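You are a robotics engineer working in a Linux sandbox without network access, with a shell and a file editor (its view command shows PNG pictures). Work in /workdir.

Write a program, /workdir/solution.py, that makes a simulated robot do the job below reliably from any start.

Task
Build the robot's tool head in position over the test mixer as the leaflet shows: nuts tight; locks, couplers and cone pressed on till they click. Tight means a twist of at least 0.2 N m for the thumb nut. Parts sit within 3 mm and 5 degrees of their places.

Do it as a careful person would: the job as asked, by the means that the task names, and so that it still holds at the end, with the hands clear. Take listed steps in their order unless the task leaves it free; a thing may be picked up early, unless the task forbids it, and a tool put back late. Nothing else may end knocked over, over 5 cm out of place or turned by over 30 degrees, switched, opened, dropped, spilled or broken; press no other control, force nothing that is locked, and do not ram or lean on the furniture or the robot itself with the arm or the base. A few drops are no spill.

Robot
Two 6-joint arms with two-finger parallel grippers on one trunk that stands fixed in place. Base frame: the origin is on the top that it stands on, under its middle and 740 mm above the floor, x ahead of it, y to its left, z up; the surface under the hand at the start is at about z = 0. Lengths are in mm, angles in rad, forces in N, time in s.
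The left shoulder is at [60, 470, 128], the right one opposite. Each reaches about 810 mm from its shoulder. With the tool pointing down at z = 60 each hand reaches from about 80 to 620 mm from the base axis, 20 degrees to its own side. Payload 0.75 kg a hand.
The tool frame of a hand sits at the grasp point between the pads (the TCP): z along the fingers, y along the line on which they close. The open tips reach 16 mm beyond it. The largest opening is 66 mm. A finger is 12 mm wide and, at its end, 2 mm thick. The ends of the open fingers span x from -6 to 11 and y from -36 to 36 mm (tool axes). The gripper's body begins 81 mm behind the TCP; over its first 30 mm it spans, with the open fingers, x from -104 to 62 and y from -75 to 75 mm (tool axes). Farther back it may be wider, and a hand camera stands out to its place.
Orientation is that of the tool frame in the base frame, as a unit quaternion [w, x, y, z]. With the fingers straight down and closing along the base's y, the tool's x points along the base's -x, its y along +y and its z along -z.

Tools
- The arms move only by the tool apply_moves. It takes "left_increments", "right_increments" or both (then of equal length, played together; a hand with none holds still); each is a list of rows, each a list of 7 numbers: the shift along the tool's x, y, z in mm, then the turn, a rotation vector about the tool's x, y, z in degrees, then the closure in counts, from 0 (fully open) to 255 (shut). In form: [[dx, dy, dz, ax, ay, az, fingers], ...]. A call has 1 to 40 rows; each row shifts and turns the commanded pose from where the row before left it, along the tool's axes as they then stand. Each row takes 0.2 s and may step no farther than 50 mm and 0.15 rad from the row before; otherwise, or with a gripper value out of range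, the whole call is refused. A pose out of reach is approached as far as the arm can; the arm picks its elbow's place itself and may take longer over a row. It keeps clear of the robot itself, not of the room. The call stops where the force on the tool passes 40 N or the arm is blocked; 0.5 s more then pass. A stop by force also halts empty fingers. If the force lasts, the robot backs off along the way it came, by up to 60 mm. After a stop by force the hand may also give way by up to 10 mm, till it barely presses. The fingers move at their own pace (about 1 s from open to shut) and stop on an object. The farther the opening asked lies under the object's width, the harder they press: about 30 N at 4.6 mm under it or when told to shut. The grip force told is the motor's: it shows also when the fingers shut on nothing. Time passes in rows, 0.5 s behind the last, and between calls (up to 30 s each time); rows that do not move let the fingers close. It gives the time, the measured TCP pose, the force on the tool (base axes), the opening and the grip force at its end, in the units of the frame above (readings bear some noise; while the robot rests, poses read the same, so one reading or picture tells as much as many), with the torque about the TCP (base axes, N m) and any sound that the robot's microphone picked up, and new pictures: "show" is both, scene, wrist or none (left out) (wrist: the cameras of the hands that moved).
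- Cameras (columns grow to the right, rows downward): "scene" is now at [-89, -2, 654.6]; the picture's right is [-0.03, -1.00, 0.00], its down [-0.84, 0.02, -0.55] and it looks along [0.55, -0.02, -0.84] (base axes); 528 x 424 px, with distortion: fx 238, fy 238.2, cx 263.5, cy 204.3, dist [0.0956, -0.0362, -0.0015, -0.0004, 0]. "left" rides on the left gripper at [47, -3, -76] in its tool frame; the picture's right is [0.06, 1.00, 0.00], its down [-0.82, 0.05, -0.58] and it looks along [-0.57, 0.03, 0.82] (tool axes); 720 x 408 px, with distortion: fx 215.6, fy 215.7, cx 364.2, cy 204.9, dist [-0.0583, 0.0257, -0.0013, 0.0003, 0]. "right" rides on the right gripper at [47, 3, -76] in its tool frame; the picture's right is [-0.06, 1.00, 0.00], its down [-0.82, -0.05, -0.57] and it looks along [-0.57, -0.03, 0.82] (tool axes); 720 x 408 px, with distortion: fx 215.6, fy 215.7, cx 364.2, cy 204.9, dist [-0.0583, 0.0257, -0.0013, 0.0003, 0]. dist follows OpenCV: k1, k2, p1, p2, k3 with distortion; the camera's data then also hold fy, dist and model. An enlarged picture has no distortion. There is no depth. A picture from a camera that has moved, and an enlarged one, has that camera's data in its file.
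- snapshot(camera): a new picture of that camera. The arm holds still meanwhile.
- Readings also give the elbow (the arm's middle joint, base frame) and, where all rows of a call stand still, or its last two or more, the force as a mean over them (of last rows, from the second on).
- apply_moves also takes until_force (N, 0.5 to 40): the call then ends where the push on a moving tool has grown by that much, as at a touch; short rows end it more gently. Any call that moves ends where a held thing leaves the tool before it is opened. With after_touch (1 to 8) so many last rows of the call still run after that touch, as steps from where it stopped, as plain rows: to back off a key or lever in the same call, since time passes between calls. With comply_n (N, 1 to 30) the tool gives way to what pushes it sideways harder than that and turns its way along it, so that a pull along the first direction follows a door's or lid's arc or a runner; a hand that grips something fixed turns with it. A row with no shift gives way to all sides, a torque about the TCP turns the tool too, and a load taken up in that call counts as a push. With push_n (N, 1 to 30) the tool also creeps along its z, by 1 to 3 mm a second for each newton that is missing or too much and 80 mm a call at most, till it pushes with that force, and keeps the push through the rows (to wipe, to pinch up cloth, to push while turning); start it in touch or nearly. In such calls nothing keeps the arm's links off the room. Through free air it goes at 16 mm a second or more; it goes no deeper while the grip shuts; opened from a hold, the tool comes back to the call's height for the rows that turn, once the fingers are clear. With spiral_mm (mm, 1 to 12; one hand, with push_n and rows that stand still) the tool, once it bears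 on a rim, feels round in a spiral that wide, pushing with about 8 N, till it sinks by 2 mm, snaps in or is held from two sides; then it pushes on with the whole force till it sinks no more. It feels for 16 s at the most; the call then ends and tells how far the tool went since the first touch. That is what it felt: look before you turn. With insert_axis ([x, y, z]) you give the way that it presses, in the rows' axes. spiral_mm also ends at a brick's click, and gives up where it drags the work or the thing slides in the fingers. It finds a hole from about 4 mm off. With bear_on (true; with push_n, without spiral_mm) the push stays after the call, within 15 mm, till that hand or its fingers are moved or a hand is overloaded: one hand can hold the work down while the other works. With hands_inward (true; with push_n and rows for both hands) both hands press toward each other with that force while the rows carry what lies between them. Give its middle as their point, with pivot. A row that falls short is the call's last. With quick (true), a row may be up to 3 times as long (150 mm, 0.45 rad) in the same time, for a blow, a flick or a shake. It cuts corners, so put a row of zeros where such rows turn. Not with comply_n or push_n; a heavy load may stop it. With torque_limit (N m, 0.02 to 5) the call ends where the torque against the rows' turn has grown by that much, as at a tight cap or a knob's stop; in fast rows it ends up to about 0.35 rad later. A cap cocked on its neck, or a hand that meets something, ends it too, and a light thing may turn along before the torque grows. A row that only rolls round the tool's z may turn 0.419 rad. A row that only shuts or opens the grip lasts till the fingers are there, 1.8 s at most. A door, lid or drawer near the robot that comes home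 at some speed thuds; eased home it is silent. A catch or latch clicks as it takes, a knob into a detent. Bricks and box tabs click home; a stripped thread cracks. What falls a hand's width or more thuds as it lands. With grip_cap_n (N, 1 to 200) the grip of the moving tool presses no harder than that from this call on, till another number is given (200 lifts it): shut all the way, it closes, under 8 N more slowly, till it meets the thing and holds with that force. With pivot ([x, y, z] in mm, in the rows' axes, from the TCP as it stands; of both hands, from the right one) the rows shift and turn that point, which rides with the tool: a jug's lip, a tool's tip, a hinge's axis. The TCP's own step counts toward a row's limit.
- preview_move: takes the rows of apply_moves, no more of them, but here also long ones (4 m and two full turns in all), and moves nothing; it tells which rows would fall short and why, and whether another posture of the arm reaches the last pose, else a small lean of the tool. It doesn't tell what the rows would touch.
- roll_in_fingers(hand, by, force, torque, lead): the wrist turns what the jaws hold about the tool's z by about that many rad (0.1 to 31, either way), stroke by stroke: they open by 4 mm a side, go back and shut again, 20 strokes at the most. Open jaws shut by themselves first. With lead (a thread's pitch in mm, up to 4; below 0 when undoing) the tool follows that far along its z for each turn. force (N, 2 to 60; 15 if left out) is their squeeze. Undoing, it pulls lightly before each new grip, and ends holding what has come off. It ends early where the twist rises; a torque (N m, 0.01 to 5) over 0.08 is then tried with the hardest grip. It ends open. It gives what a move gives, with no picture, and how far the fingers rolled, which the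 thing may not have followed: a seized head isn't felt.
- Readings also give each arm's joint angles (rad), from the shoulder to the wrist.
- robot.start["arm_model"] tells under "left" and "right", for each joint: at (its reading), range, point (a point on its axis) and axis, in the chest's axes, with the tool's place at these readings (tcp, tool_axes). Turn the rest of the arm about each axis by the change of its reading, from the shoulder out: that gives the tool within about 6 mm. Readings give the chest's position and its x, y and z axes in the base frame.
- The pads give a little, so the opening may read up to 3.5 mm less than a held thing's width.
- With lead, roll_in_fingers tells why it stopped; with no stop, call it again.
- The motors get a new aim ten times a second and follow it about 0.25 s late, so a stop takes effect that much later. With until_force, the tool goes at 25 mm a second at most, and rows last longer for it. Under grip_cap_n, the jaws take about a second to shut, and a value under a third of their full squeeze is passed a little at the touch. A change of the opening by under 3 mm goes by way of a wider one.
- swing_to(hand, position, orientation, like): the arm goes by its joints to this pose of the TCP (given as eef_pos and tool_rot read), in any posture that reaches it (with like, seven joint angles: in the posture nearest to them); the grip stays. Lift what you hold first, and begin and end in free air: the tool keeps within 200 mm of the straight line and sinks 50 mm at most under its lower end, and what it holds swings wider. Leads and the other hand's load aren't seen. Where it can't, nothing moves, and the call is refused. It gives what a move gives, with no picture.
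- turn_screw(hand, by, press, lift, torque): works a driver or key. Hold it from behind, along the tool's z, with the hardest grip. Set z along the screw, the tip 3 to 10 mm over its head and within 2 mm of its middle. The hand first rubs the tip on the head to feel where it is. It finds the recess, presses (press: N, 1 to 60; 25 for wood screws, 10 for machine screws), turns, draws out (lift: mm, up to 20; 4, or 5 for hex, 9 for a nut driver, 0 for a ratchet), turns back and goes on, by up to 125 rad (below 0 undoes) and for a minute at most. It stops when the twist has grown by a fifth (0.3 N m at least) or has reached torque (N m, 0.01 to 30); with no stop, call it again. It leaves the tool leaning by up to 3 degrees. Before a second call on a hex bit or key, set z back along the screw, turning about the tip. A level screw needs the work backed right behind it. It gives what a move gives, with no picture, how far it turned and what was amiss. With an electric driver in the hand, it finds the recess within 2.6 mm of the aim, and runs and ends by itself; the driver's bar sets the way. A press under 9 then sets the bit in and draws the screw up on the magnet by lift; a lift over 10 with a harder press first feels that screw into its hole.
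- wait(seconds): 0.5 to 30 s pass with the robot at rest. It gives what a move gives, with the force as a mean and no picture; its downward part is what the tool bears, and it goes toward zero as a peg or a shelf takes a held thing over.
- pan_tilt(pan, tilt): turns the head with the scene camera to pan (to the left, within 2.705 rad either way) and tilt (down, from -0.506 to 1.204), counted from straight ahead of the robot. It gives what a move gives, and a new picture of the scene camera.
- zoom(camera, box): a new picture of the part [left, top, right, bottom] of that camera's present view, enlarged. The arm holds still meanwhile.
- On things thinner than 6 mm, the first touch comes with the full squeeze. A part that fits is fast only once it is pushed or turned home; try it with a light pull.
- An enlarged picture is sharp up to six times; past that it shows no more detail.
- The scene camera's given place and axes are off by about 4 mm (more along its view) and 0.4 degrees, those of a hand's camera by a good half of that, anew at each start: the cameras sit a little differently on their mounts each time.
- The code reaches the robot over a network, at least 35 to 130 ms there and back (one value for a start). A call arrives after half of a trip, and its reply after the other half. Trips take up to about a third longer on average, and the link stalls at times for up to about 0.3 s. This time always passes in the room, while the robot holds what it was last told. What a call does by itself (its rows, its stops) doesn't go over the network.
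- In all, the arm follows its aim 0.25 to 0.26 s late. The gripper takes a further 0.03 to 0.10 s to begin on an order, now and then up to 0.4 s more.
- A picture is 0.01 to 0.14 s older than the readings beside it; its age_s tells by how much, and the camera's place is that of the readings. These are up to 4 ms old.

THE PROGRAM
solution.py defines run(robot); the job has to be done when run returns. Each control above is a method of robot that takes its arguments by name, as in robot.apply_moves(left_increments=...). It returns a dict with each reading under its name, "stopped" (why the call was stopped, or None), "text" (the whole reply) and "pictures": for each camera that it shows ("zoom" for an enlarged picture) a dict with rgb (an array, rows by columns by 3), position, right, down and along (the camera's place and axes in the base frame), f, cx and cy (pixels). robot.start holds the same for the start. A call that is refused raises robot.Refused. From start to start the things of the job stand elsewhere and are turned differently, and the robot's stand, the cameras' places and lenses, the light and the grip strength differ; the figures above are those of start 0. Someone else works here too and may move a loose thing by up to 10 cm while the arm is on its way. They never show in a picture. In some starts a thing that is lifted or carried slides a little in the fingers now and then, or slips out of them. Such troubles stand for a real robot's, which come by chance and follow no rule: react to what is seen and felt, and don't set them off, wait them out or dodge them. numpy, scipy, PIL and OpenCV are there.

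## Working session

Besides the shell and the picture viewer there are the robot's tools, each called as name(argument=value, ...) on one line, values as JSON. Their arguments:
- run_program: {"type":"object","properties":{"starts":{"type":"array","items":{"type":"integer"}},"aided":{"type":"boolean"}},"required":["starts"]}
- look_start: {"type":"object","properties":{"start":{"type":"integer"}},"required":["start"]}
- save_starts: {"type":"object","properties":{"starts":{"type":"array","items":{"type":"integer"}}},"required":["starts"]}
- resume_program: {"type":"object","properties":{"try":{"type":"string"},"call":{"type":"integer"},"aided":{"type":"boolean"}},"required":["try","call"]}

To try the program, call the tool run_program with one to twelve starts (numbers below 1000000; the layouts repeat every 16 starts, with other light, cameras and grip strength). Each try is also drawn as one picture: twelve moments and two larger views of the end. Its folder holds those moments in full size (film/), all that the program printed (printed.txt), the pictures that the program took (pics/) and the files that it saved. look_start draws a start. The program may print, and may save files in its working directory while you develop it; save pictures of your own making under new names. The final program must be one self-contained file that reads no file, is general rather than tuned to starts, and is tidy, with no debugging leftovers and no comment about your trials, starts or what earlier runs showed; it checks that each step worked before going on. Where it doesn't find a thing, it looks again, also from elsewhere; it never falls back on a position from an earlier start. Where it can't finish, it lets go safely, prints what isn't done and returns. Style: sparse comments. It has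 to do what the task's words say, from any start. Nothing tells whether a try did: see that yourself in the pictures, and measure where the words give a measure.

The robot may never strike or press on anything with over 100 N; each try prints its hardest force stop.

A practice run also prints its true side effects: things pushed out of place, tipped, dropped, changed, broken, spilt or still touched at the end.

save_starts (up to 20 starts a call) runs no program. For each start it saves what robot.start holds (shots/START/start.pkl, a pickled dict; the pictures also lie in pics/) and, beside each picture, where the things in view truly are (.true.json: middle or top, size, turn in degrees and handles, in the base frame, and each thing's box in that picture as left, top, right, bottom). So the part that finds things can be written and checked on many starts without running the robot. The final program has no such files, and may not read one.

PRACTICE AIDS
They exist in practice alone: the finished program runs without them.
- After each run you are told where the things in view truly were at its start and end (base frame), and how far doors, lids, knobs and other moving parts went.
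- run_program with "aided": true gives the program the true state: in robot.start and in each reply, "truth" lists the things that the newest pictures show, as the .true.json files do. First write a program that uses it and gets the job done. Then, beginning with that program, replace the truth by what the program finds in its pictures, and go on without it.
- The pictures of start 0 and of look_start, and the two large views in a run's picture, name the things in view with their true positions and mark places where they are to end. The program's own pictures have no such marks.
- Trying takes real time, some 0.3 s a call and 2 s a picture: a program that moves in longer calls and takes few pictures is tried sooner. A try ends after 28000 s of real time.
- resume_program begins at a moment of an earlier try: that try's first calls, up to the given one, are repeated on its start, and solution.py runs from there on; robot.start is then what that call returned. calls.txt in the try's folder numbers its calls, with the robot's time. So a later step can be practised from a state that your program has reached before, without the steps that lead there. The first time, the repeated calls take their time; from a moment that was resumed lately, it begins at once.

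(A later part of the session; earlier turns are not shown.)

```bash
cd /workdir && cat src/d_survey.py src/h_hands.py
```

```text
from c_parts import *  #dev


# ---------------------------------------------------------------- finding things

MAT = np.log(np.float32([113, 140, 170]))
ROOM_LOW, ROOM_HIGH = np.array([-200, -800]), np.array([900, 800])
LEAFLET_SLOPE = 1.7
Match = namedtuple('Match', 'merit T fit')


def height_at(heights, P):
    at = np.clip((P[..., :2] - ROOM_LOW).round().astype(int), 0, ROOM_HIGH - ROOM_LOW - 1)
    return heights[at[..., 0], at[..., 1]]


class TopView(Picture):
    """Pictures from one place, redrawn as if the camera looked straight down: a pixel is 1 mm of the table."""

    def __init__(self, pictures, low, high):
        eye = pictures[0].cam[:3, 3]
        self.low = np.array(low, int)
        x, y = np.mgrid[self.low[0]:int(high[0]), self.low[1]:int(high[1])]
        table = np.dstack([x, y, 0 * x])
        tone, seen = np.zeros((*x.shape, 3), np.float32), np.zeros(x.shape, bool)
        for pic in pictures:
            at = pic.project(table).astype(np.float32)
            valid = cv2.remap(np.pad(~pic.mask[2:-2, 2:-2], 2).astype(np.uint8), at, None, cv2.INTER_NEAREST) > 0
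            tone[valid] = cv2.remap(pic.tone - pic.mat(), at, None, cv2.INTER_LINEAR)[valid]
            seen |= valid
        super().__init__(dict(rgb=np.uint8(np.clip(np.exp(tone + MAT) - 25, 0, 255)), position=eye, f=eye[2],
                              cx=eye[1] - self.low[1], cy=eye[0] - self.low[0],
                              right=(0, 1, 0), down=(1, 0, 0), along=(0, 0, -1)))
        self.mask = cv2.dilate((~seen).astype(np.uint8), disc(2)) > 0
        colour = cv2.transform(tone, np.array([[1 / 3, 1 / 3, 1 / 3], [1, 0, -1], [0.5, -1, 0.5]]))
        self.colour = cv2.resize(colour, None, fx=0.5, fy=0.5, interpolation=cv2.INTER_AREA)
        light, warmth, purple = cv2.split(cv2.blur(colour, (3, 3)))
        self.bare = (light > -0.75) & (light < 0.3) & (np.abs(warmth) < 0.2) & (np.abs(purple) < 0.15)

    def painted(self, paint):
        """How like the paint each pixel is, at half size."""
        off = (((self.colour - np.float32(paint[0])) / np.float32(paint[1])) ** 2).sum(2)
        return np.exp(-off ** 2 / 12)

    def likely(self, kind, foot, like, within):
        """The poses in which the kind's face covers the most of its paint and has the least of it around."""
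        sx, sy, z = kind.face
        grow = self.f / (self.f - foot - z) / 2
        n = int((kind.radius + 12) * grow)
        v, u = np.mgrid[-n:n + 1, -n:n + 1] / grow
        best, best_yaw = np.full(like.shape, -1, np.float32), np.zeros(like.shape)
        for yaw in np.radians(np.arange(-90, 90, 9) if kind.ways else [0]):
            a, b = v * np.cos(yaw) + u * np.sin(yaw), u * np.cos(yaw) - v * np.sin(yaw)
            beyond = np.maximum(abs(a) - sx / 2, abs(b) - sy / 2) if kind.ways else np.hypot(a, b) - sx / 2
            inner, outer = beyond < 0, (beyond > 2) & (beyond < 9)
            score = cv2.filter2D(like, -1, np.float32(inner / inner.sum() - outer / outer.sum()))
            best_yaw[score > best] = np.degrees(yaw)
            best = np.maximum(best, score)
        peaks = np.argwhere((best == cv2.dilate(best, np.ones((13, 13)))) & (best > 0.15))
        found = [(self.on_level(2 * at[::-1] + 0.5, foot + z), best_yaw[tuple(at)], best[tuple(at)]) for at in peaks]
        found = sorted((f for f in found if within(f[0])), key=lambda f: -f[2])[:4]
        return [pose((*p[:2], foot), about_z(yaw)) for p, yaw, score in found if score > 0.65 * found[0][2]]

    def unexplained(self, known):
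        """The pixels that show no known thing, or only one so low that a part may lie on it."""
        solids = [P for t in known for P in t.solids if t.kind.width or P[:, 2].max() > TRAY_TOP + 1]
        return np.float32(~self.covered(solids, 2) & ~self.mask)

    def open_mat(self, loose, fixed):
        """The pixels that would show the bare mat if the loose things were gone."""
        gone, staying = (self.covered([P for t in things for P in t.solids], 5) for things in (loose, fixed))
        return cv2.erode(np.uint8((self.bare | gone) & ~staying & ~self.mask), disc(3))

    def blots(self, kind, known, backdrop, within, any_paint, area):
        """Where there are patches that may be of this kind and that nothing known accounts for, the likeliest first."""
        like = self.painted(kind.paint)
        if any_paint:
            like = np.maximum(like, 0.7 * cv2.resize(np.float32(~self.bare), like.shape[::-1]))
        table = 2 * np.dstack(np.indices(like.shape)) + self.low
        for z in range(0, 270, 15):
            like[height_at(backdrop, table + (self.cam[:2, 3] - table) * z / self.f) > z] = 0
        like = cv2.blur(like * cv2.resize(area * self.unexplained(known), like.shape[::-1]), (3, 3))
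        count, labels, stats, centres = cv2.connectedComponentsWithStats(np.uint8(like > 0.4))
        size, face = 4 * stats[:, 4], kind.face[0] * kind.face[1]
        largest = 4 * kind.radius * max(kind.height, 2 * kind.radius)
        sized = [i for i in range(1, count) if 0.1 * face < size[i] < largest]
        sized.sort(key=lambda i: -like[labels == i].mean() * min(1, size[i] / face) ** 0.5)
        places = [self.on_level(2 * centres[i] + 0.5, min(kind.face[0], 30) / 2) for i in sized]
        return [p for p in places if within(p)][:3]

    def find(self, kind, known, within, foot=0.0):
        """The pose of an upright part of this kind that is none of the known things, or None."""
        explained = self.covered([P for t in known for P in t.solids], 2) | self.mask
        taken = self.covered([P for t in known if t.kind is not TRAY for P in t.solids], 0) | self.mask
        like = self.painted(kind.paint)
        free = cv2.resize(np.float32(~taken), like.shape[::-1])
        sx, sy, z = kind.face
        face = next(hulls([block(0, 0, sx, sy, z, z) if kind.ways else rod(0, 0, sx, z, z)]))
        best, least = None, 0.0
        for T in self.likely(kind, foot, like * free, within):
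            for turn in (0, 180) if kind.ways == 1 else (0,):
                guess = T @ pose(R=about_z(turn))
                fit = Fit(self, [(kind.shape, guess)], [t.placed for t in known], guess,
                          spread((15, 15, 0), (0, 0, 6 if kind.ways else 0)), search=20, reach=4 if kind.ways else 2)
                thing = Thing(kind, fit.move @ guess)
                on_face = cv2.resize(np.float32(self.covered([carry(thing.T, face)], 0)), like.shape[::-1]) * free
                paint = (like * on_face).sum() / (on_face.sum() + 1)
                around = self.covered(thing.solids, 10) & ~self.covered(thing.solids, 4)
                alone = (self.bare | explained)[around].mean() if around.any() else 0
                DEV.log('   cand', kind.name, thing.T[:2, 3], yaw_of(thing.T), float(paint), fit.score, float(alone))  #dev
                merit = fit.score ** 2 * paint ** 0.5 * alone
                if fit.score > 0.5 and paint > (0.15 if fit.score > 0.85 else 0.3) and alone > 0.55 and merit > least:
                    best, least = thing.T, merit
        return best

    def strangers(self, known):
        """How high unknown things ahead may be over each pixel's place, by how far their images stretch.

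        The leaflet, which is white, leans back from its front edge.
        """
        other = ~self.bare & ~self.mask & ~self.covered([P for t in known for P in t.solids], 6)
        other = cv2.morphologyEx(other.astype(np.uint8), cv2.MORPH_OPEN, disc(3))
        other = cv2.morphologyEx(other, cv2.MORPH_CLOSE, disc(5))
        radii = np.arange(200, 1300)
        angles = np.radians(np.arange(-50, 50, 0.1))[:, None]
        at = np.dstack([self.c[0] + radii * np.sin(angles), self.c[1] + radii * np.cos(angles)])
        rays = cv2.remap(other, at.astype(np.float32), None, cv2.INTER_NEAREST) > 0
        end = np.minimum.accumulate(np.where(rays, radii[-1], radii)[:, ::-1], 1)[:, ::-1]
        front = np.maximum.accumulate(np.where(rays, 0, radii), 1)
        v, u = np.mgrid[:self.size[1], :self.size[0]] - self.c[::-1, None, None]
        at = np.float32(np.dstack([np.hypot(u, v) - radii[0], (np.degrees(np.arctan2(u, v)) + 50) / 0.1]))
        tall, sloping = (cv2.remap(np.float32(rays * z), at, None, cv2.INTER_NEAREST)
                         for z in (self.f * (1 - radii / end) + 5, LEAFLET_SLOPE * (radii - front) + 15))
        white = cv2.resize(self.painted(CREAM), self.size) * other
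        leaflet = cv2.blur(white, (120, 120)) > 0.2 * cv2.blur(np.float32(other), (120, 120))
        return np.where(leaflet, other * cv2.dilate(np.minimum(tall, sloping), np.ones((1, 141))), tall)


def levels(p, others):
    """The heights of the flat tops at a place."""
    return [carry(T, c)[2] + h[2] for shape, T in others for kind, c, h, _ in shape
            if kind == 'block' and (abs(carry(inv(T), p) - c) < h)[:2].all()] or [0.0]


def buried(p, others):
    return any(kind == 'block' and (abs(carry(inv(T), p) - c) < h).all()
               for shape, T in others for kind, c, h, _ in shape)


class Inspection:
    """Close pictures of a part from several sides, from which to tell how it lies."""

    SLACK = spread(2, 1)

    def __init__(self, kind, point, pictures, known):
        self.kind, self.point, self.pictures = kind, point, pictures
        self.centre, self.others = (0, 0, kind.height / 2), [t.placed for t in known]
        self.painted = next(hulls([block(0, 0, 0.7 * kind.face[0], 0.7 * kind.face[1], kind.tips, kind.face[2])]))
        self.tops = [TopView([pic], point[:2] - 2 * kind.size - 60, point[:2] + 2 * kind.size + 60) for pic in pictures]
        self.likes = [cv2.resize(top.painted(kind.paint), top.size) * top.unexplained(known) for top in self.tops]

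    def fits(self, T, prior, search):
        """For each picture, the part's best pose near T."""
        frame, found = pose(carry(T, self.centre)), []
        for pic, top, like in zip(self.pictures, self.tops, self.likes):
            fit = Fit(pic, [(self.kind.shape, T)], self.others, frame, prior, search, reach=1 + 0.06 * search)
            on_paint = top.covered([carry(fit.move @ T, self.painted)], 0)
            paint = like[on_paint].sum() / (on_paint.sum() + 1)
            found.append(Match(max(0.0, fit.score - 0.45) * fit.count ** 0.5 * min(paint, 0.3), fit.move @ T, fit))
        return found

    def agreed(self, T, prior):
        """The pose near T on which the pictures agree."""
        for search in (20 + 0.5 * self.kind.size, 6):
            matches, stiffness, pull = self.fits(T, prior + self.SLACK, search), inv(prior), np.zeros(6)
            for fit in (m.fit for m in matches if m.merit > 0.4 * max(m.merit for m in matches)):
                told = inv(fit.cov) - fit.stiffness
                trust = inv(np.eye(6) + told @ self.SLACK)
                stiffness, pull = stiffness + trust @ told, pull + trust @ inv(fit.cov) @ fit.x
            T = matches[0].fit.move_of(np.linalg.solve(stiffness, pull)) @ T
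        merits = sorted(m.merit for m in self.fits(T, 2 * self.SLACK, 5))
        near = norm(carry(T, self.centre)[:2] - self.point[:2]) < self.kind.size + 25
        free = not buried(carry(T, self.painted.mean(0)), self.others)
        return Match(sum(merits) * (near and free and merits[-2:][0] > 0.3), T, None)

    def lie(self):
        """The part's pose, upright, fallen or leaning on something, or None."""
        kind, search, lies = self.kind, 20 + 0.5 * self.kind.size, []
        around = product(np.linspace(-1, 1, 5) * kind.size, repeat=2)
        feet = {max(levels(self.point + (*d, 0), self.others)) for d in around}
        for rest in kind.rests:
            yaws = range(0, 360, 12 if kind.size > 50 else 20) if kind.ways or abs(rest[2, 2]) < 0.9 else (0,)
            for foot in sorted(feet)[:3]:
                guesses = [pose((*self.point[:2], foot), about_z(yaw)) @ rest for yaw in yaws]
                found = [m for T in guesses for m in self.fits(T, spread((20, 20, 0), (0, 0, 8)), search)]
                found = sorted(found, key=lambda m: -m.merit)[:4]
                best = max((self.agreed(m.T, spread((20, 20, 0), (0, 0, 3))) for m in found), key=lambda m: m.merit)
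                borne = foot in levels(carry(best.T, self.centre), self.others)
                lies.append(best._replace(merit=best.merit * (1 if borne else 0.7)))
                DEV.log('   lie', kind.name, f'{tilt_of(rest):.0f}', foot, best.merit, borne)  #dev
                if feet != {0}:
                    leaning = self.agreed(best.T, spread(10, 12))
                    lies.append(leaning._replace(merit=0.8 * leaning.merit))
                    DEV.log('      leaning', f'{tilt_of(leaning.T):.0f}', leaning.T[2, 3] - rest[2, 3], leaning.merit)  #dev
        merit, T, _ = max(lies, key=lambda m: m.merit)
        if merit and not kind.ways:
            T = pose(T[:3, 3], about_z(np.degrees(np.arctan2(T[1, 2], T[0, 2]))) @ about_y(tilt_of(T)))
        return T if merit else None
from g_table import *  #dev


# ---------------------------------------------------------------- looking and handling

class Hands:
    def __init__(self, robot):
        self.robot, self.table, self.strayed = robot, Table(robot), set()
        self.arms = [Arm(robot, 'right'), Arm(robot, 'left')]

    def heard(self, sound):
        return sum(arm.sounds.count(sound) for arm in self.arms)

    def park(self, arm):
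        if norm(arm.tool[:3, 3] - arm.rest[:3, 3]) > 40:
            self.travel(arm, arm.rest)

    def travel(self, arm, goal):
        if goal is not arm.rest:
            self.park(self.arms[arm is self.arms[0]])
        arm.regain()
        arm.move(*route(arm, self.table.room(), goal), step=30)

    def viewpoint(self, arm, point, swing=0):
        """A pose from which the hand's camera overlooks the point."""
        toward = point[:2] - arm.shoulder[:2]
        yaw = np.degrees(np.arctan2(toward[1], toward[0])) + swing
        room = self.table.room()
        for back in (30, 70, 110, 150, 190, 230):
            T = pose((*point[:2], max(190, point[2] + 90)), about_z(yaw)) @ pose((-back, 0, 0), DOWN)
            T = raised(T, room.lift(arm.points(T, WIDEST)))
            if arm.slack(T) > 0.15 and norm(T[:2, 3] - arm.shoulder[:2]) > 190:
                return T
        return None

    def overlook(self, point):
        """Takes the nearer hand to where it sees the point."""
        arm = self.arms[int(point[1] > 0)]
        goal = self.viewpoint(arm, point)
        if goal is None:
            return None
        self.travel(arm, goal)
        arm.open_to(WIDEST)
        return arm

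    def calibrate(self, arm):
        """Learns how the arm truly stands, from views of the large things."""
        table = self.table
        if not any(arm.find_fingers(opening) for opening in (40, 55, 25)):
            raise Trouble(f"the {arm.side} hand's camera does not make out the fingers")
        arm.open_to(WIDEST)
        large = [t for t in table.things if t.kind.radius > 60 and t is not table.dock and t.kind is not BAR]
        near = min(large, key=lambda t: norm(t.T[:3, 3] - arm.shoulder))
        seen = 0
        for mark, swing in (near, 0), (table.dock, 0), (table.dock, 45), (table.dock, -45), (near, -60), (near, 60):
            goal = self.viewpoint(arm, mark.middle, swing)
            if goal is not None:
                self.travel(arm, goal)
                pic = arm.picture(cube(mark.middle, np.array([1, 1, 0]) * (mark.kind.radius + (0 if seen else 60))))
                seen += arm.observe(pic, [mark], table.others(mark), None if mark is table.dock else mark,
                                    trusted=mark.kind.radius > 100)
        if seen < 3:
            raise Trouble(f"the {arm.side} hand's camera does not make out the things")
        arm.calibrated = True

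    def examine(self, kind, point):
        """Looks at a place from several sides, and notes a part of the kind that is there, however it lies."""
        table, arm, pictures = self.table, self.arms[int(point[1] > 0)], []
        for swing in (-50, 0, 50, 95, 130, -95, -130):
            if len(pictures) < 3 and (goal := self.viewpoint(arm, point, swing)) is not None:
                self.travel(arm, goal)
                arm.open_to(WIDEST)
                pictures.append(arm.picture(cube(point, kind.size + 30)))
        table.loose = [t for t in table.loose if t.kind is not kind or norm(t.middle - point) > 1]
        T = Inspection(kind, point, pictures, table.around(point)).lie() if pictures else None
        DEV.say('examined', kind.name, point, *(() if T is None else (float(tilt_of(T)), T[:3, 3], T[:3, 2])))  #dev
        if T is not None and all(norm(t.middle - Thing(kind, T).middle) > 10 for t in table.things if t.kind is kind):
            table.loose.append(Thing(kind, T))
            table.map_strangers()

    def search(self):
        """Looks with the hands' cameras for parts that the head's camera does not find, or that may have fallen."""
        table, examined = self.table, []

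        def follow_up(top, any_paint=False, area=1):
            for kind in table.fallen.intersection(table.missing()):
                for p in top.blots(kind, table.things, table.backdrop, lambda p: on_table(p, 660), any_paint, area):
                    if kind in table.missing() and all(k is not kind or norm(p - q) > 25 for k, q in examined):
                        examined.append((kind, p))
                        self.examine(kind, p)

        follow_up(table.overview, any_paint=True, area=table.mat)
        follow_up(table.overview)
        behind_dock = carry(table.dock.T, [(90, -100, 0), (90, 100, 0)])
        for point in *behind_dock, *(np.array([x, y, 0.0]) for y in (-250, -500, 250, 500, 0) for x in (420, 200)):
            if table.missing() and (arm := self.overlook(point)):
                follow_up(table.add_missing([arm.picture()], point[:2] - 220, point[:2] + 220))
                table.map_strangers()
        table.fallen.update(table.missing())
        follow_up(table.overview, any_paint=True)

    def sight(self, arm, thing, margin):
        pic = arm.picture(cube(thing.middle, np.ptp(np.vstack(thing.solids), axis=0) / 2 + [margin, margin, 0]))
        if not arm.observe(pic, [thing], self.table.others(thing), thing):
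            self.table.loose.remove(thing)
            self.table.fallen.update(self.strayed & {thing.kind})
            self.strayed.add(thing.kind)
            raise Trouble(f'the {thing.kind.name} is not where it was')

    def sight_load(self, arm, pic):
        """Corrects where the part sits in the fingers."""
        load, frame = [(arm.load.kind.shape, arm.part)], arm.tool @ pose(PAD)
        others = [t.placed for t in self.table.assembly]
        snug = Fit(pic, load, others, frame, spread((0.6, 0.4, 0.4), (0.4, 0.7, 0.5)), search=2)
        slid = Fit(pic, load, others, frame, spread((3, 0.4, 4), (0.4, 8, 0.5)), search=10, reach=3)
        fit = slid if slid.score > snug.score + max(0.2, 18 / (slid.count + 1)) and slid.count > 40 else snug
        DEV.log('  slid', slid.score, slid.x * [1, 1, 1, 57.3, 57.3, 57.3], 'snug', snug.score)  #dev
        DEV.fit('held ' + arm.load.kind.name, pic, fit, load, others)  #dev
        if np.abs(fit.x * [1, 1, 1, 57.3, 57.3, 57.3]).max() > 1.5: DEV.say('SLID', fit.score, fit.x * [1, 1, 1, 57.3, 57.3, 57.3])  #dev
        if fit.score > 0.4:
            arm.held = inv(arm.tool) @ fit.move @ arm.part

    def close_look(self, arm):
        kind = arm.load.kind
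        pic = arm.picture(np.vstack([carry(arm.part, kind.corners), cube(carry(arm.part, (0, 0, -15)), 35)]))
        self.sight_load(arm, pic)
        return pic

    def sight_assembly(self, arm, pic, extra):
        things = self.table.assembly
        return arm.observe(pic, things, [*self.table.others(*things), *extra], least=0.35, trusted=0.6)

    def pick(self, thing, way):
        arm, kind, over = way.arm, thing.kind, way.grip.over
        place = inv(thing.T) @ way.start @ way.grip.T
        self.travel(arm, above(arm, thing.T @ place, over + 50))
        arm.grip = way.grip
        arm.open_to(opening_for(way.grip))
        self.sight(arm, thing, 40)
        arm.move(above(arm, thing.T @ place, over + 7), step=15)
        self.sight(arm, thing, 12)
        arm.settle(above(arm, thing.T @ place, over + 7), PAD, 1.5)
        arm.move(thing.T @ place, step=6)
        arm.settle(thing.T @ place, PAD, 1.2, tries=2)
        arm.open_to(0)
        DEV.say('gripped', kind.name, arm.opening)  #dev
        self.table.loose.remove(thing)
        if not -5 < arm.opening - way.grip.width < 2:
            self.let_go(arm)
            raise Trouble(f'the fingers did not close well on the {kind.name}')
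        off = twist_of(pose(-PAD) @ inv(arm.tool) @ thing.T @ place @ pose(PAD)) * [1, 0, 1, 0, 1, 0]
        arm.load, arm.held = thing, pose(PAD) @ twist(off) @ pose(-PAD) @ inv(way.grip.T)
        DEV.log('  off', off * [1, 1, 1, 57.3, 57.3, 57.3])  #dev
        arm.move(above(arm, arm.tool, thing.caught + 6), step=5)
        arm.move(above(arm, arm.tool, 45), step=12)

    @staticmethod
    def let_go(arm):
        arm.relax()
        arm.load = None
        arm.open_to(opening_for(arm.grip))
        arm.go(above(arm, arm.tool, arm.grip.over + 12), step=8)

    def set_down(self, arm, spot):
        self.travel(arm, raised(spot, 16) @ inv(arm.held))
        self.close_look(arm)
        arm.settle(raised(spot, 8) @ inv(arm.held), PAD, 3, tries=1)
        arm.go(raised(spot, -2) @ inv(arm.held), step=4, touching=True)
        self.table.loose.append(Thing(arm.load.kind, pose((*(arm.part - spot)[:2, 3], 0)) @ spot))
        self.let_go(arm)

    def reach_for(self, thing, choices):
        """The arm that best gets at a part with one of these grips, and its pose there."""
        room = self.table.room(thing)
        best = cheapest(hold(arm, room, thing.kind, thing.T, grip, 10, 1) for arm, grip in product(self.arms, choices))
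        if best.cost == np.inf:
            raise Trouble(f'no hand gets at the {thing.kind.name}')
        return best.arm, best.at @ best.grip.T

    def push(self, thing, arm, start, shift, opening):
        """Pushes a thing along with the fingertips, from a pose beside it."""
        place = inv(thing.T) @ start
        self.travel(arm, raised(start, 50))
        arm.open_to(30)
        self.sight(arm, thing, 40)
        arm.open_to(opening)
        arm.settle(thing.T @ place, TIP, 2, tries=2)
        arm.go(pose(shift) @ thing.T @ place, step=4, touching=True, until_force=25)
        arm.go(raised(arm.tool, 60), step=10)
        self.table.loose.remove(thing)
        self.table.fallen.add(thing.kind)

    def tip_over(self, thing):
        """Pushes a long part that lies on its side over onto its foot."""
        kind, T = thing.kind, thing.T
        toward = -T[:2, 2] if abs(T[2, 2]) < 0.9 else T[:2, 0]
        frame = pose(T[:3, 3], about_z(np.degrees(np.arctan2(toward[1], toward[0]))))
        P = carry(inv(frame) @ T, kind.corners)
        level = P[:, 2].max() - 9
        start = P[P[:, 2] > level, 0].min() - 18, 0, level
        arm, goal = self.reach_for(thing, [Grip(inv(T) @ frame @ pose(start, upright(yaw, lean)) @ pose(-TIP), 9, 0)
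                                           for yaw in (0, 180) for lean in (0, 15, -15)])
        self.push(thing, arm, goal, (24 + 0.6 * kind.face[0]) * frame[:3, 0], 20)
```

```bash
cd /workdir && cat src/i_mount.py src/j_job.py
```

```text
from h_hands import *  #dev


# ---------------------------------------------------------------- mounting

SEATED = 3.2
NUDGES = (0, 0), (0, 0), (0, 0.7), (0, -0.7), (0.8, 0), (-0.8, 0), (0, 1.3), (0, -1.3)
STROKE, TIGHT, PROOF = 1.4, 0.21, 0.1


def pair(x, y, z):
    return [(x, s * y, z) for s in SIDES]


def height(arm, seat):
    return arm.part[2, 3] - seat[2, 3]


class Fitter(Hands):
    tried_seat = None

    def mount(self, arm, seat):
        """Puts the held part on its seat."""
        kind, clicks = arm.load.kind, self.heard('snap')
        feet = pair(0, 0.4 * kind.face[1] if kind.radius > 40 else 0, 0)
        for nudge in NUDGES:
            self.line_up(arm, seat)
            aim = seat @ pose((*nudge, 0))
            arm.settle(raised(aim, kind.entry + 4) @ inv(arm.held), carry(arm.held, feet), 0.6)
            if (kind is not FINGER or self.dip(arm, aim)) and self.insert(arm, aim):
                break
            self.withdraw(arm, seat)
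        else:
            raise Trouble(f'the {kind.name} does not go in')
        if kind.fastens == 'click':
            self.press(arm, seat @ inv(arm.held), clicks)
        self.let_go(arm)
        thing, self.tried_seat = self.inspect(arm, kind, seat), None
        if thing not in self.table.built:
            raise Trouble(f'the {kind.name} did not stay on its seat')
        thing.fast |= self.heard('snap') > clicks and kind.fastens == 'click'

    def line_up(self, arm, seat):
        """Brings the held part to just over its mate."""
        kind = arm.load.kind
        hover = raised(seat, kind.entry + 20) @ inv(arm.held)
        asides = [(45, 90), (45, -90)] if kind.face[0] > 45 else [(0, 0)]
        views = [pose(hover[:3, :2] @ aside * [1, 1, 0]) @ hover for aside in asides]
        seen = False
        for view in sorted(views, key=lambda T: norm(T[:3, 3] - arm.tool[:3, 3])):
            if arm.overreach(view) < 15:
                self.travel(arm, view)
                pic = arm.picture(None if kind.ways else cube(seat[:3, 3], 70))
                self.sight_load(arm, pic)
                seen |= self.sight_assembly(arm, pic, [(kind.shape, arm.part)])
        if not seen:
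            raise Trouble('the dock is not to be seen')
        seated = seat @ inv(arm.held)
        if arm.slack(seated) < 0 or self.table.room().blocks(arm.points(seated, kind.width)):
            raise Trouble(f'the {kind.name} has slid too far in the fingers')
        if len(asides) > 1:
            self.travel(arm, raised(seat, kind.entry + 20) @ inv(arm.held))
        self.tried_seat = kind, seat
        arm.move(raised(seat, kind.entry + 6) @ inv(arm.held), step=8)
        pic = self.close_look(arm)
        if len(asides) == 1:
            self.sight_assembly(arm, pic, [(kind.shape, arm.part)])

    def dip(self, arm, seat):
        """Tells whether a slender part goes in freely; pushed against a rim, it would swivel in the fingers."""
        entry = arm.load.kind.entry
        arm.go(raised(seat, entry - 6) @ inv(arm.held), step=3, touching=True)
        self.close_look(arm)
        DEV.say('dipped', arm.part[:3, 3] - seat[:3, 3], float(tilt_of(arm.part)), arm.force)  #dev
        return height(arm, seat) < entry - 2.5

    def insert(self, arm, seat):
        """Lowers the held part to where it rests, and tells whether it got there."""
        kind = arm.load.kind
        rest, clicks = THREAD if kind.fastens == 'thread' else 0, self.heard('snap')
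        near = rest + (4 if kind.fastens == 'click' else 3)
        for force in (10, 14, 17):
            self.lower(arm, seat, rest - 3)
            DEV.say('lowered', kind.name, arm.part[:3, 3] - seat[:3, 3])  #dev
            if height(arm, seat) > near and self.heard('snap') == clicks:
                down = arm.read[:3, :3].T @ (0, 0, -1)
                arm.send([arm.command] * 2, push_n=force, spiral_mm=3, insert_axis=down.tolist())
                arm.restart()
                arm.regain()
                DEV.say('felt', kind.name, arm.part[:3, 3] - seat[:3, 3])  #dev
            self.close_look(arm)
            DEV.say('stands', arm.part[:3, 3] - seat[:3, 3], float(tilt_of(arm.part)))  #dev
            if height(arm, seat) < near + 0.5 or self.heard('snap') > clicks:
                return True
            if height(arm, seat) > kind.entry - 2.5:
                break
        return False

    @staticmethod
    def lower(arm, seat, end):
        """Lowers the held part in short stages, till it is at that height over its seat or is held up."""
        aim = before = height(arm, seat)
        while True:
            now = height(arm, seat)
            if now < aim + 5 and aim > end:
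                aim = max(end, aim - 9)
            elif now < aim + 5 or now > before - 1.5:
                return
            before = now
            if not arm.go(raised(seat, aim) @ inv(arm.held), step=3, touching=True):
                return

    @staticmethod
    def withdraw(arm, seat):
        arm.go(raised(arm.tool, max(4, arm.load.kind.entry + 8 - height(arm, seat))), step=4, touching=True)

    def press(self, arm, goal, clicks):
        """Presses harder and harder on toward the goal, till something clicks."""
        for depth in range(4, 28, 3):
            done = self.heard('snap') > clicks or arm.force[2] > 26
            if done or not arm.go(raised(goal, -depth), step=2, touching=True):
                break
        DEV.say('pressed', self.heard('snap') - clicks, depth, arm.force)  #dev

    def rise_of(self, arm, kind, seat, least=0.5):
        """Where a part stands on or over its seat, or None."""
        half = max(45, kind.radius + 10) + np.array([0, 0, kind.entry / 2])
        pic = arm.picture(cube(carry(seat, (0, 0, kind.height / 2)), half))
        if not self.sight_assembly(arm, pic, [(kind.shape, seat)]):
            raise Trouble('the dock is not to be seen')
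        others = [t.placed for t in self.table.assembly if norm(t.T[:3, 3] - seat[:3, 3]) > 1]
        best = None
        for rise in np.arange(0, kind.entry + 6, 5):
            T = raised(seat, rise)
            fit = Fit(pic, [(kind.shape, T)], others, T, spread((0.8, 0.8, 3), (1.5, 1.5, 1)), search=4)
            if fit.score > (best[0].score + 0.08 if best else least):
                best = fit, T
        if best: DEV.fit('check ' + kind.name, pic, best[0], [(kind.shape, best[1])], others)  #dev
        if best: DEV.say('checked', kind.name, best[0].score, (best[0].move @ best[1])[:3, 3] - seat[:3, 3])  #dev
        return best and best[0].move @ best[1]

    def inspect(self, arm, kind, seat, least=0.5):
        """Notes a part that is on its seat as built, and one that is caught above it as loose."""
        T = self.rise_of(arm, kind, seat, least)
        if T is None:
            self.table.fallen.add(kind)
            return None
        rise = T[2, 3] - seat[2, 3]
        if rise < SEATED + (THREAD if kind.fastens else 0):
            self.table.built.append(thing := Thing(kind, seat))
        else:
            self.note_caught(thing := Thing(kind, T), rise)
        return thing

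    def note_caught(self, thing, rise=0.0):
        """Notes a part on the assembly as one that has to be lifted off and put on anew."""
        thing.caught, thing.cov = max(0, thing.kind.entry - rise), spread(1, 1)
        self.table.loose.append(thing)

    def push_home(self, thing):
        """Presses on a part with the fingertips, and tells whether that made it fast.

        A click between two calls goes unheard, so a part counts too that is silent under a firm push and seen seated.
        """
        arm, goal = self.reach_for(thing, pokes(thing.kind))
        clicks = self.heard('snap')
        self.travel(arm, raised(goal, 30))
        self.sight_assembly(arm, arm.picture(cube(thing.middle, 70)), [])
        arm.open_to(0)
        arm.settle(raised(goal, 8), PAD, 1.0)
        self.press(arm, goal, clicks)
        firm = arm.force[2] > 20
        arm.go(raised(goal, 30), step=8)
        arm.open_to(40)
        if self.heard('snap') > clicks or thing.fast or not firm:
            return self.heard('snap') > clicks
        T = self.rise_of(arm, thing.kind, thing.T)
        return T is not None and T[2, 3] - thing.T[2, 3] < SEATED

    def screw(self, nut):
        """Runs a nut down and tightens it, in short strokes; tells whether it is tight on its seat."""
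        arm, _ = self.reach_for(nut, [Grip(pose((0, 0, 22), DOWN), NUT.width, 0)])
        out = nut.T[:2, 3] - arm.shoulder[:2]
        axes = upright(np.degrees(np.arctan2(out[1], out[0])), 0)
        over = pose(nut.T[:3, 3] + (0, 0, 40), axes)
        if norm(arm.tool[:3, 3] - over[:3, 3]) > 30:
            self.travel(arm, raised(over, 8))
        arm.open_to(opening_for(NUT))
        place = self.sight_nut(arm, nut, over)
        DEV.truth(arm, nut)  #dev
        nut.borne = 0.0
        for _ in range(45):
            centre = pose((*place[:2], nut.T[2, 3] + 21.5 + nut.thread / 2), axes)
            if (tight := self.stroke(arm, nut, centre)) is not None:
                break
        DEV.truth(arm, nut)  #dev
        rise = self.sight_nut(arm, nut, over)[2] - nut.T[2, 3]
        nut.thread = np.clip(nut.thread, rise - 2.5, max(0, rise - 1))
        return bool(tight) and -2.2 < rise < 2.5

    def sight_nut(self, arm, nut, over):
        arm.move(raised(arm.tool, max(0, over[2, 3] - arm.tool[2, 3])), over, step=8)
        T = self.rise_of(arm, NUT, nut.T)
        if T is None:
            self.table.built.remove(nut)
            raise Trouble('a nut is not on its stud')
        return T[:3, 3]

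    @staticmethod
    def stroke(arm, nut, centre):
        """One turn of the wrist with the nut in the fingers.

        Gives True once the nut bears the twist, False if it binds too early, and None while it goes on turning.
        """
        pivot = PAD * [1.3, 0, 0]
        arm.settle(centre @ pose(R=spin([0, 0, -STROKE / 2])) @ pose(-pivot), pivot + pair(0, 10, 0), 1.0, tries=3)
        arm.open_to(0)
        held, first, going = carry(arm.tool, pivot), arm.q[5], True
        while going and nut.borne < PROOF and (rest := first + STROKE - arm.q[5]) > 0.1:
            before, free = arm.q[5], 2 * np.pi * nut.thread - 1
            if free > 0.2:
                going = arm.roll(min(rest, free), pivot, torque_limit=0.2)
                arm.idle_twists.append(arm.twist)
            else:
                going = arm.roll(0.06 if nut.borne else 0.12, pivot)
                nut.borne += np.clip(arm.twist - np.median(arm.idle_twists) - TIGHT, 0, 0.8 * PROOF)
            nut.thread -= (arm.q[5] - before) / (2 * np.pi)
            going &= abs(arm.opening - NUT.width) < 3 and norm((carry(arm.tool, pivot) - held)[:2]) < 7
            DEV.say('twist', arm.opening, float(nut.thread), float(arm.q[5]), arm.twist, carry(arm.tool, pivot) - centre[:3, 3])  #dev
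        arm.open_to(opening_for(NUT))
        if not going or nut.borne >= PROOF:
            return bool(going)
        arm.roll(first - arm.q[5], pivot)
        return None
from i_mount import *  #dev


# ---------------------------------------------------------------- the job

# The leaflet's steps: the part, what it goes on, and its seats on that.
STEPS = [
    (VIAL, DOCK, [(0, 0, CUP_FLOOR)]),
    (PLATE, DOCK, [(0, 0, POST_TOP)]),
    (FINGER, PLATE, pair(0, SLOTS, -36)),
    (LOCK, DOCK, pair(0, PINS, POST_TOP + 10)),
    (BODY, PLATE, [(0, 0, 10)]),
    (SENSOR, BODY, pair(*SENSOR_PORTS, 20.4)),
    (COUPLER, BODY, pair(*AIR_PORTS, 26.5)),
    (SLEEVE, PLATE, pair(0, STUDS, 44)),
    (BAR, PLATE, [(0, 0, 64)]),
    (NUT, PLATE, pair(0, STUDS, 72)),
    (CONE, BAR, [(0, 0, 8)]),
]
ATTEMPTS = 7


class Job(Fitter):
    def __init__(self, robot):
        super().__init__(robot)
        self.banned, self.pops = [], 0

    def prepare(self):
        if not self.table.surveyed:
            for arm in self.arms:
                arm.swing(arm.rest)
            self.table.survey()
        for arm in self.arms:
            if not arm.calibrated:
                self.calibrate(arm)
        self.search()

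    def seats(self, parent, places):
        """The seats of a step that are still empty."""
        base = next(t for t in self.table.assembly if t.kind is parent)
        seats = [pose(carry(base.T, p), self.table.dock.T[:3, :3]) for p in places]
        return [T for T in seats if all(norm(t.T[:3, 3] - T[:3, 3]) > 4 for t in self.table.built)]

    def make_room(self, thing):
        """Takes the nearest loose part away from a thing that no hand gets at."""
        table, own = self.table, cKDTree(carry(thing.T, skin(thing.kind.shape))[:, :2])
        gaps = {t: own.query(carry(t.T, skin(t.kind.shape))[:, :2])[0].min()
                for t in table.loose if t is not thing and not t.kind.sunk and not t.toppled}
        for other in sorted((t for t in gaps if gaps[t] < 60), key=gaps.get):
            spots = table.spots(table.room(), other.kind, self.arms)
            for spot in [T for T in spots if own.query(T[:2, 3])[0] > 90 + other.kind.radius][:1]:
                way = table.plan(self.arms, other, spot, self.banned)
                if way.cost < np.inf:
                    DEV.say('make room', other.kind.name, way.end[:3, 3])  #dev
                    return self.shift(other, way)
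        raise Trouble(f'no hand gets at the {thing.kind.name}')

    def shift(self, thing, way):
        """Carries a thing to its seat or to a spot; a way that fails is avoided from then on."""
        self.banned.append(way.start @ way.grip.T)
        pops = self.heard('pop')
        self.pick(thing, way)
        self.pops += self.heard('pop') - pops
        self.banned[-1] = way.end @ way.grip.T
        if way.end[2, 3] > 0 and tilt_of(way.end) < 40:
            self.mount(way.arm, way.end)
        else:
            self.set_down(way.arm, way.end)
        self.banned.pop()

    def stand_up(self, thing):
        """Turns a fallen part toward upright, or pushes it to where that can be done, and looks how it then lies."""
        table = self.table
        if (way := table.plan_turn(self.arms, thing, self.banned)).cost < np.inf:
            DEV.say('turn', thing.kind.name, way.arm.side, way.cost, float(way.grip.width), way.end[:3, 3], float(tilt_of(way.end)), 'leans', *(float(180 - tilt_of(T @ way.grip.T)) for T in (way.start, way.end)))  #dev
            self.shift(thing, way)
            return self.examine(thing.kind, table.loose[-1].middle)
        if thing.kind.face[1] > WIDEST:
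            self.tip_over(thing)
        elif (way := table.plan_push(self.arms, thing, self.banned)).cost < np.inf:
            DEV.say('turn by push', thing.kind.name, way.arm.side, way.cost, carry(way.start, TIP), carry(way.end, TIP), float(180 - tilt_of(way.start)))  #dev
            self.banned.append(way.start)
            self.push(thing, way.arm, way.start, (way.end - way.start)[:3, 3], 0)
        else:
            return self.make_room(thing)
        self.recover()

    def advance(self, kind, seats):
        """Takes one part of the kind to its seat, or nearer to it; one that is caught on the assembly goes first."""
        things = [t for t in self.table.loose if t.kind is kind]
        if not things:
            raise Trouble(f'no {kind.name} is to be seen')
        standing, fallen = [t for t in things if not t.toppled], [t for t in things if t.toppled]
        standing = [t for t in standing if t.T[2, 3] > 2 * TRAY_TOP] or standing
        ways = [[self.table.plan(self.arms, t, seat, self.banned) for seat in seats] for t in standing]
        order = min(permutations(range(len(seats)), len(standing)),
                    key=lambda order: sum(min(row[k].cost, 99) for row, k in zip(ways, order)))
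        options = [(t, row[k]) for t, row, k in zip(standing, ways, order)]
        thing, way = min(options, key=lambda option: option[1].cost, default=(None, NO_WAY))
        if way.cost < np.inf:
            DEV.say('carry', kind.name, way.arm.side, way.cost, thing.T[:3, 3], way.end[:3, 3], 'lean', float(180 - tilt_of(way.grip.T)))  #dev
            self.shift(thing, way)
        elif fallen:
            self.stand_up(fallen[0])
        else:
            self.make_room(thing)

    def fasten(self):
        """Tightens or presses on what is not fast yet, and presses on again what may have come off."""
        for thing in [t for t in self.table.built if not t.fast]:
            work = self.screw if thing.kind.fastens == 'thread' else self.push_home
            thing.fast = any(work(thing) for _ in range(3))
            if not thing.fast:
                if thing.kind.fastens == 'click':
                    self.table.built.remove(thing)
                    self.note_caught(thing)
                raise Trouble(f'the {thing.kind.name} is not fast')
        off = self.heard('pop') - self.pops
        for thing in self.table.built:
            if off > 0 and thing.kind.fastens == 'click':
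                off -= self.push_home(thing)
        self.pops = self.heard('pop')

    def clear_hand(self, arm):
        """Puts down what the hand holds, and takes it to its resting place."""
        if arm.load:
            if self.tried_seat and norm(arm.part[:2, 3] - self.tried_seat[1][:2, 3]) < 12:
                self.withdraw(arm, self.tried_seat[1])
            self.set_down(arm, self.table.spot_for(arm))
        if norm(arm.tool[:3, 3] - arm.rest[:3, 3]) > 40:
            arm.go(above(arm, arm.tool, np.clip(130 - arm.tool[2, 3], 20, 80)), step=10)
            self.park(arm)

    def recover(self):
        if not self.table.surveyed:
            return
        for arm in self.arms:
            self.clear_hand(arm)
            self.table.fallen.add(arm.lost)
        self.table.survey()
        if self.tried_seat and self.tried_seat[0] in self.table.missing():
            kind, seat = self.tried_seat
            if arm := self.overlook(carry(seat, (0, 0, kind.height))):
                self.inspect(arm, kind, seat, least=0.66)
        self.tried_seat = None
        if all(arm.calibrated for arm in self.arms):
            self.search()

    def do_step(self, kind, parent, places):
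        self.fasten()
        for _ in range(10):
            if not (seats := self.seats(parent, places)):
                return
            self.advance(kind, seats)
            self.fasten()
        raise Trouble(f'the {kind.name} does not get to its seat')

    def persist(self, action, *args):
        """Tries an action again and again, each time with empty hands and after a new look."""
        for attempt in range(ATTEMPTS):
            try:
                if attempt:
                    self.recover()
                return action(*args)
            except (Trouble, self.robot.Refused) as trouble:
                DEV.say('TROUBLE', trouble)  #dev
                if attempt == ATTEMPTS - 1:
                    raise
                print(f'Trying again because {trouble}.')

    def build(self):
        first = DEV.load(self, DEV.resume, globals()) if DEV.resume else None  #dev
        if first is not None: self.prepare = lambda: None  #dev
        self.persist(self.prepare)
        for step in STEPS:
            if STEPS.index(step) < (first or 0): continue  #dev
            DEV.save(self, STEPS.index(step))  #dev
            if STEPS.index(step) >= DEV.stop: break  #dev
            self.persist(self.do_step, *step)

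    def unload(self, arm):
        """Lowers what the hand holds onto whatever is under it, and lets go."""
        if arm.load:
            self.lower(arm, raised(arm.part, -carry(arm.part, arm.load.kind.corners)[:, 2].min()), -2)
            self.let_go(arm)

    def leave(self):
        for action, arm in product((self.clear_hand, self.clear_hand, self.unload, self.clear_hand), self.arms):
            with suppress(Trouble, self.robot.Refused):
                action(arm)

    def undone(self):
        done = [t.kind for t in self.table.built if t.fast]
        return [f'{len(places) - done.count(kind)} {kind.name}' for kind, _, places in STEPS
                if done.count(kind) < len(places)]


def run(robot):
    robot = DEV.start(robot, globals())  #dev
    job = Job(robot)
    try:
        job.build()
    except (Trouble, robot.Refused) as trouble:
        print(f'Stopped because {trouble}. Not mounted or not fast:', ', '.join(job.undone()) or 'nothing')
    job.leave()
```

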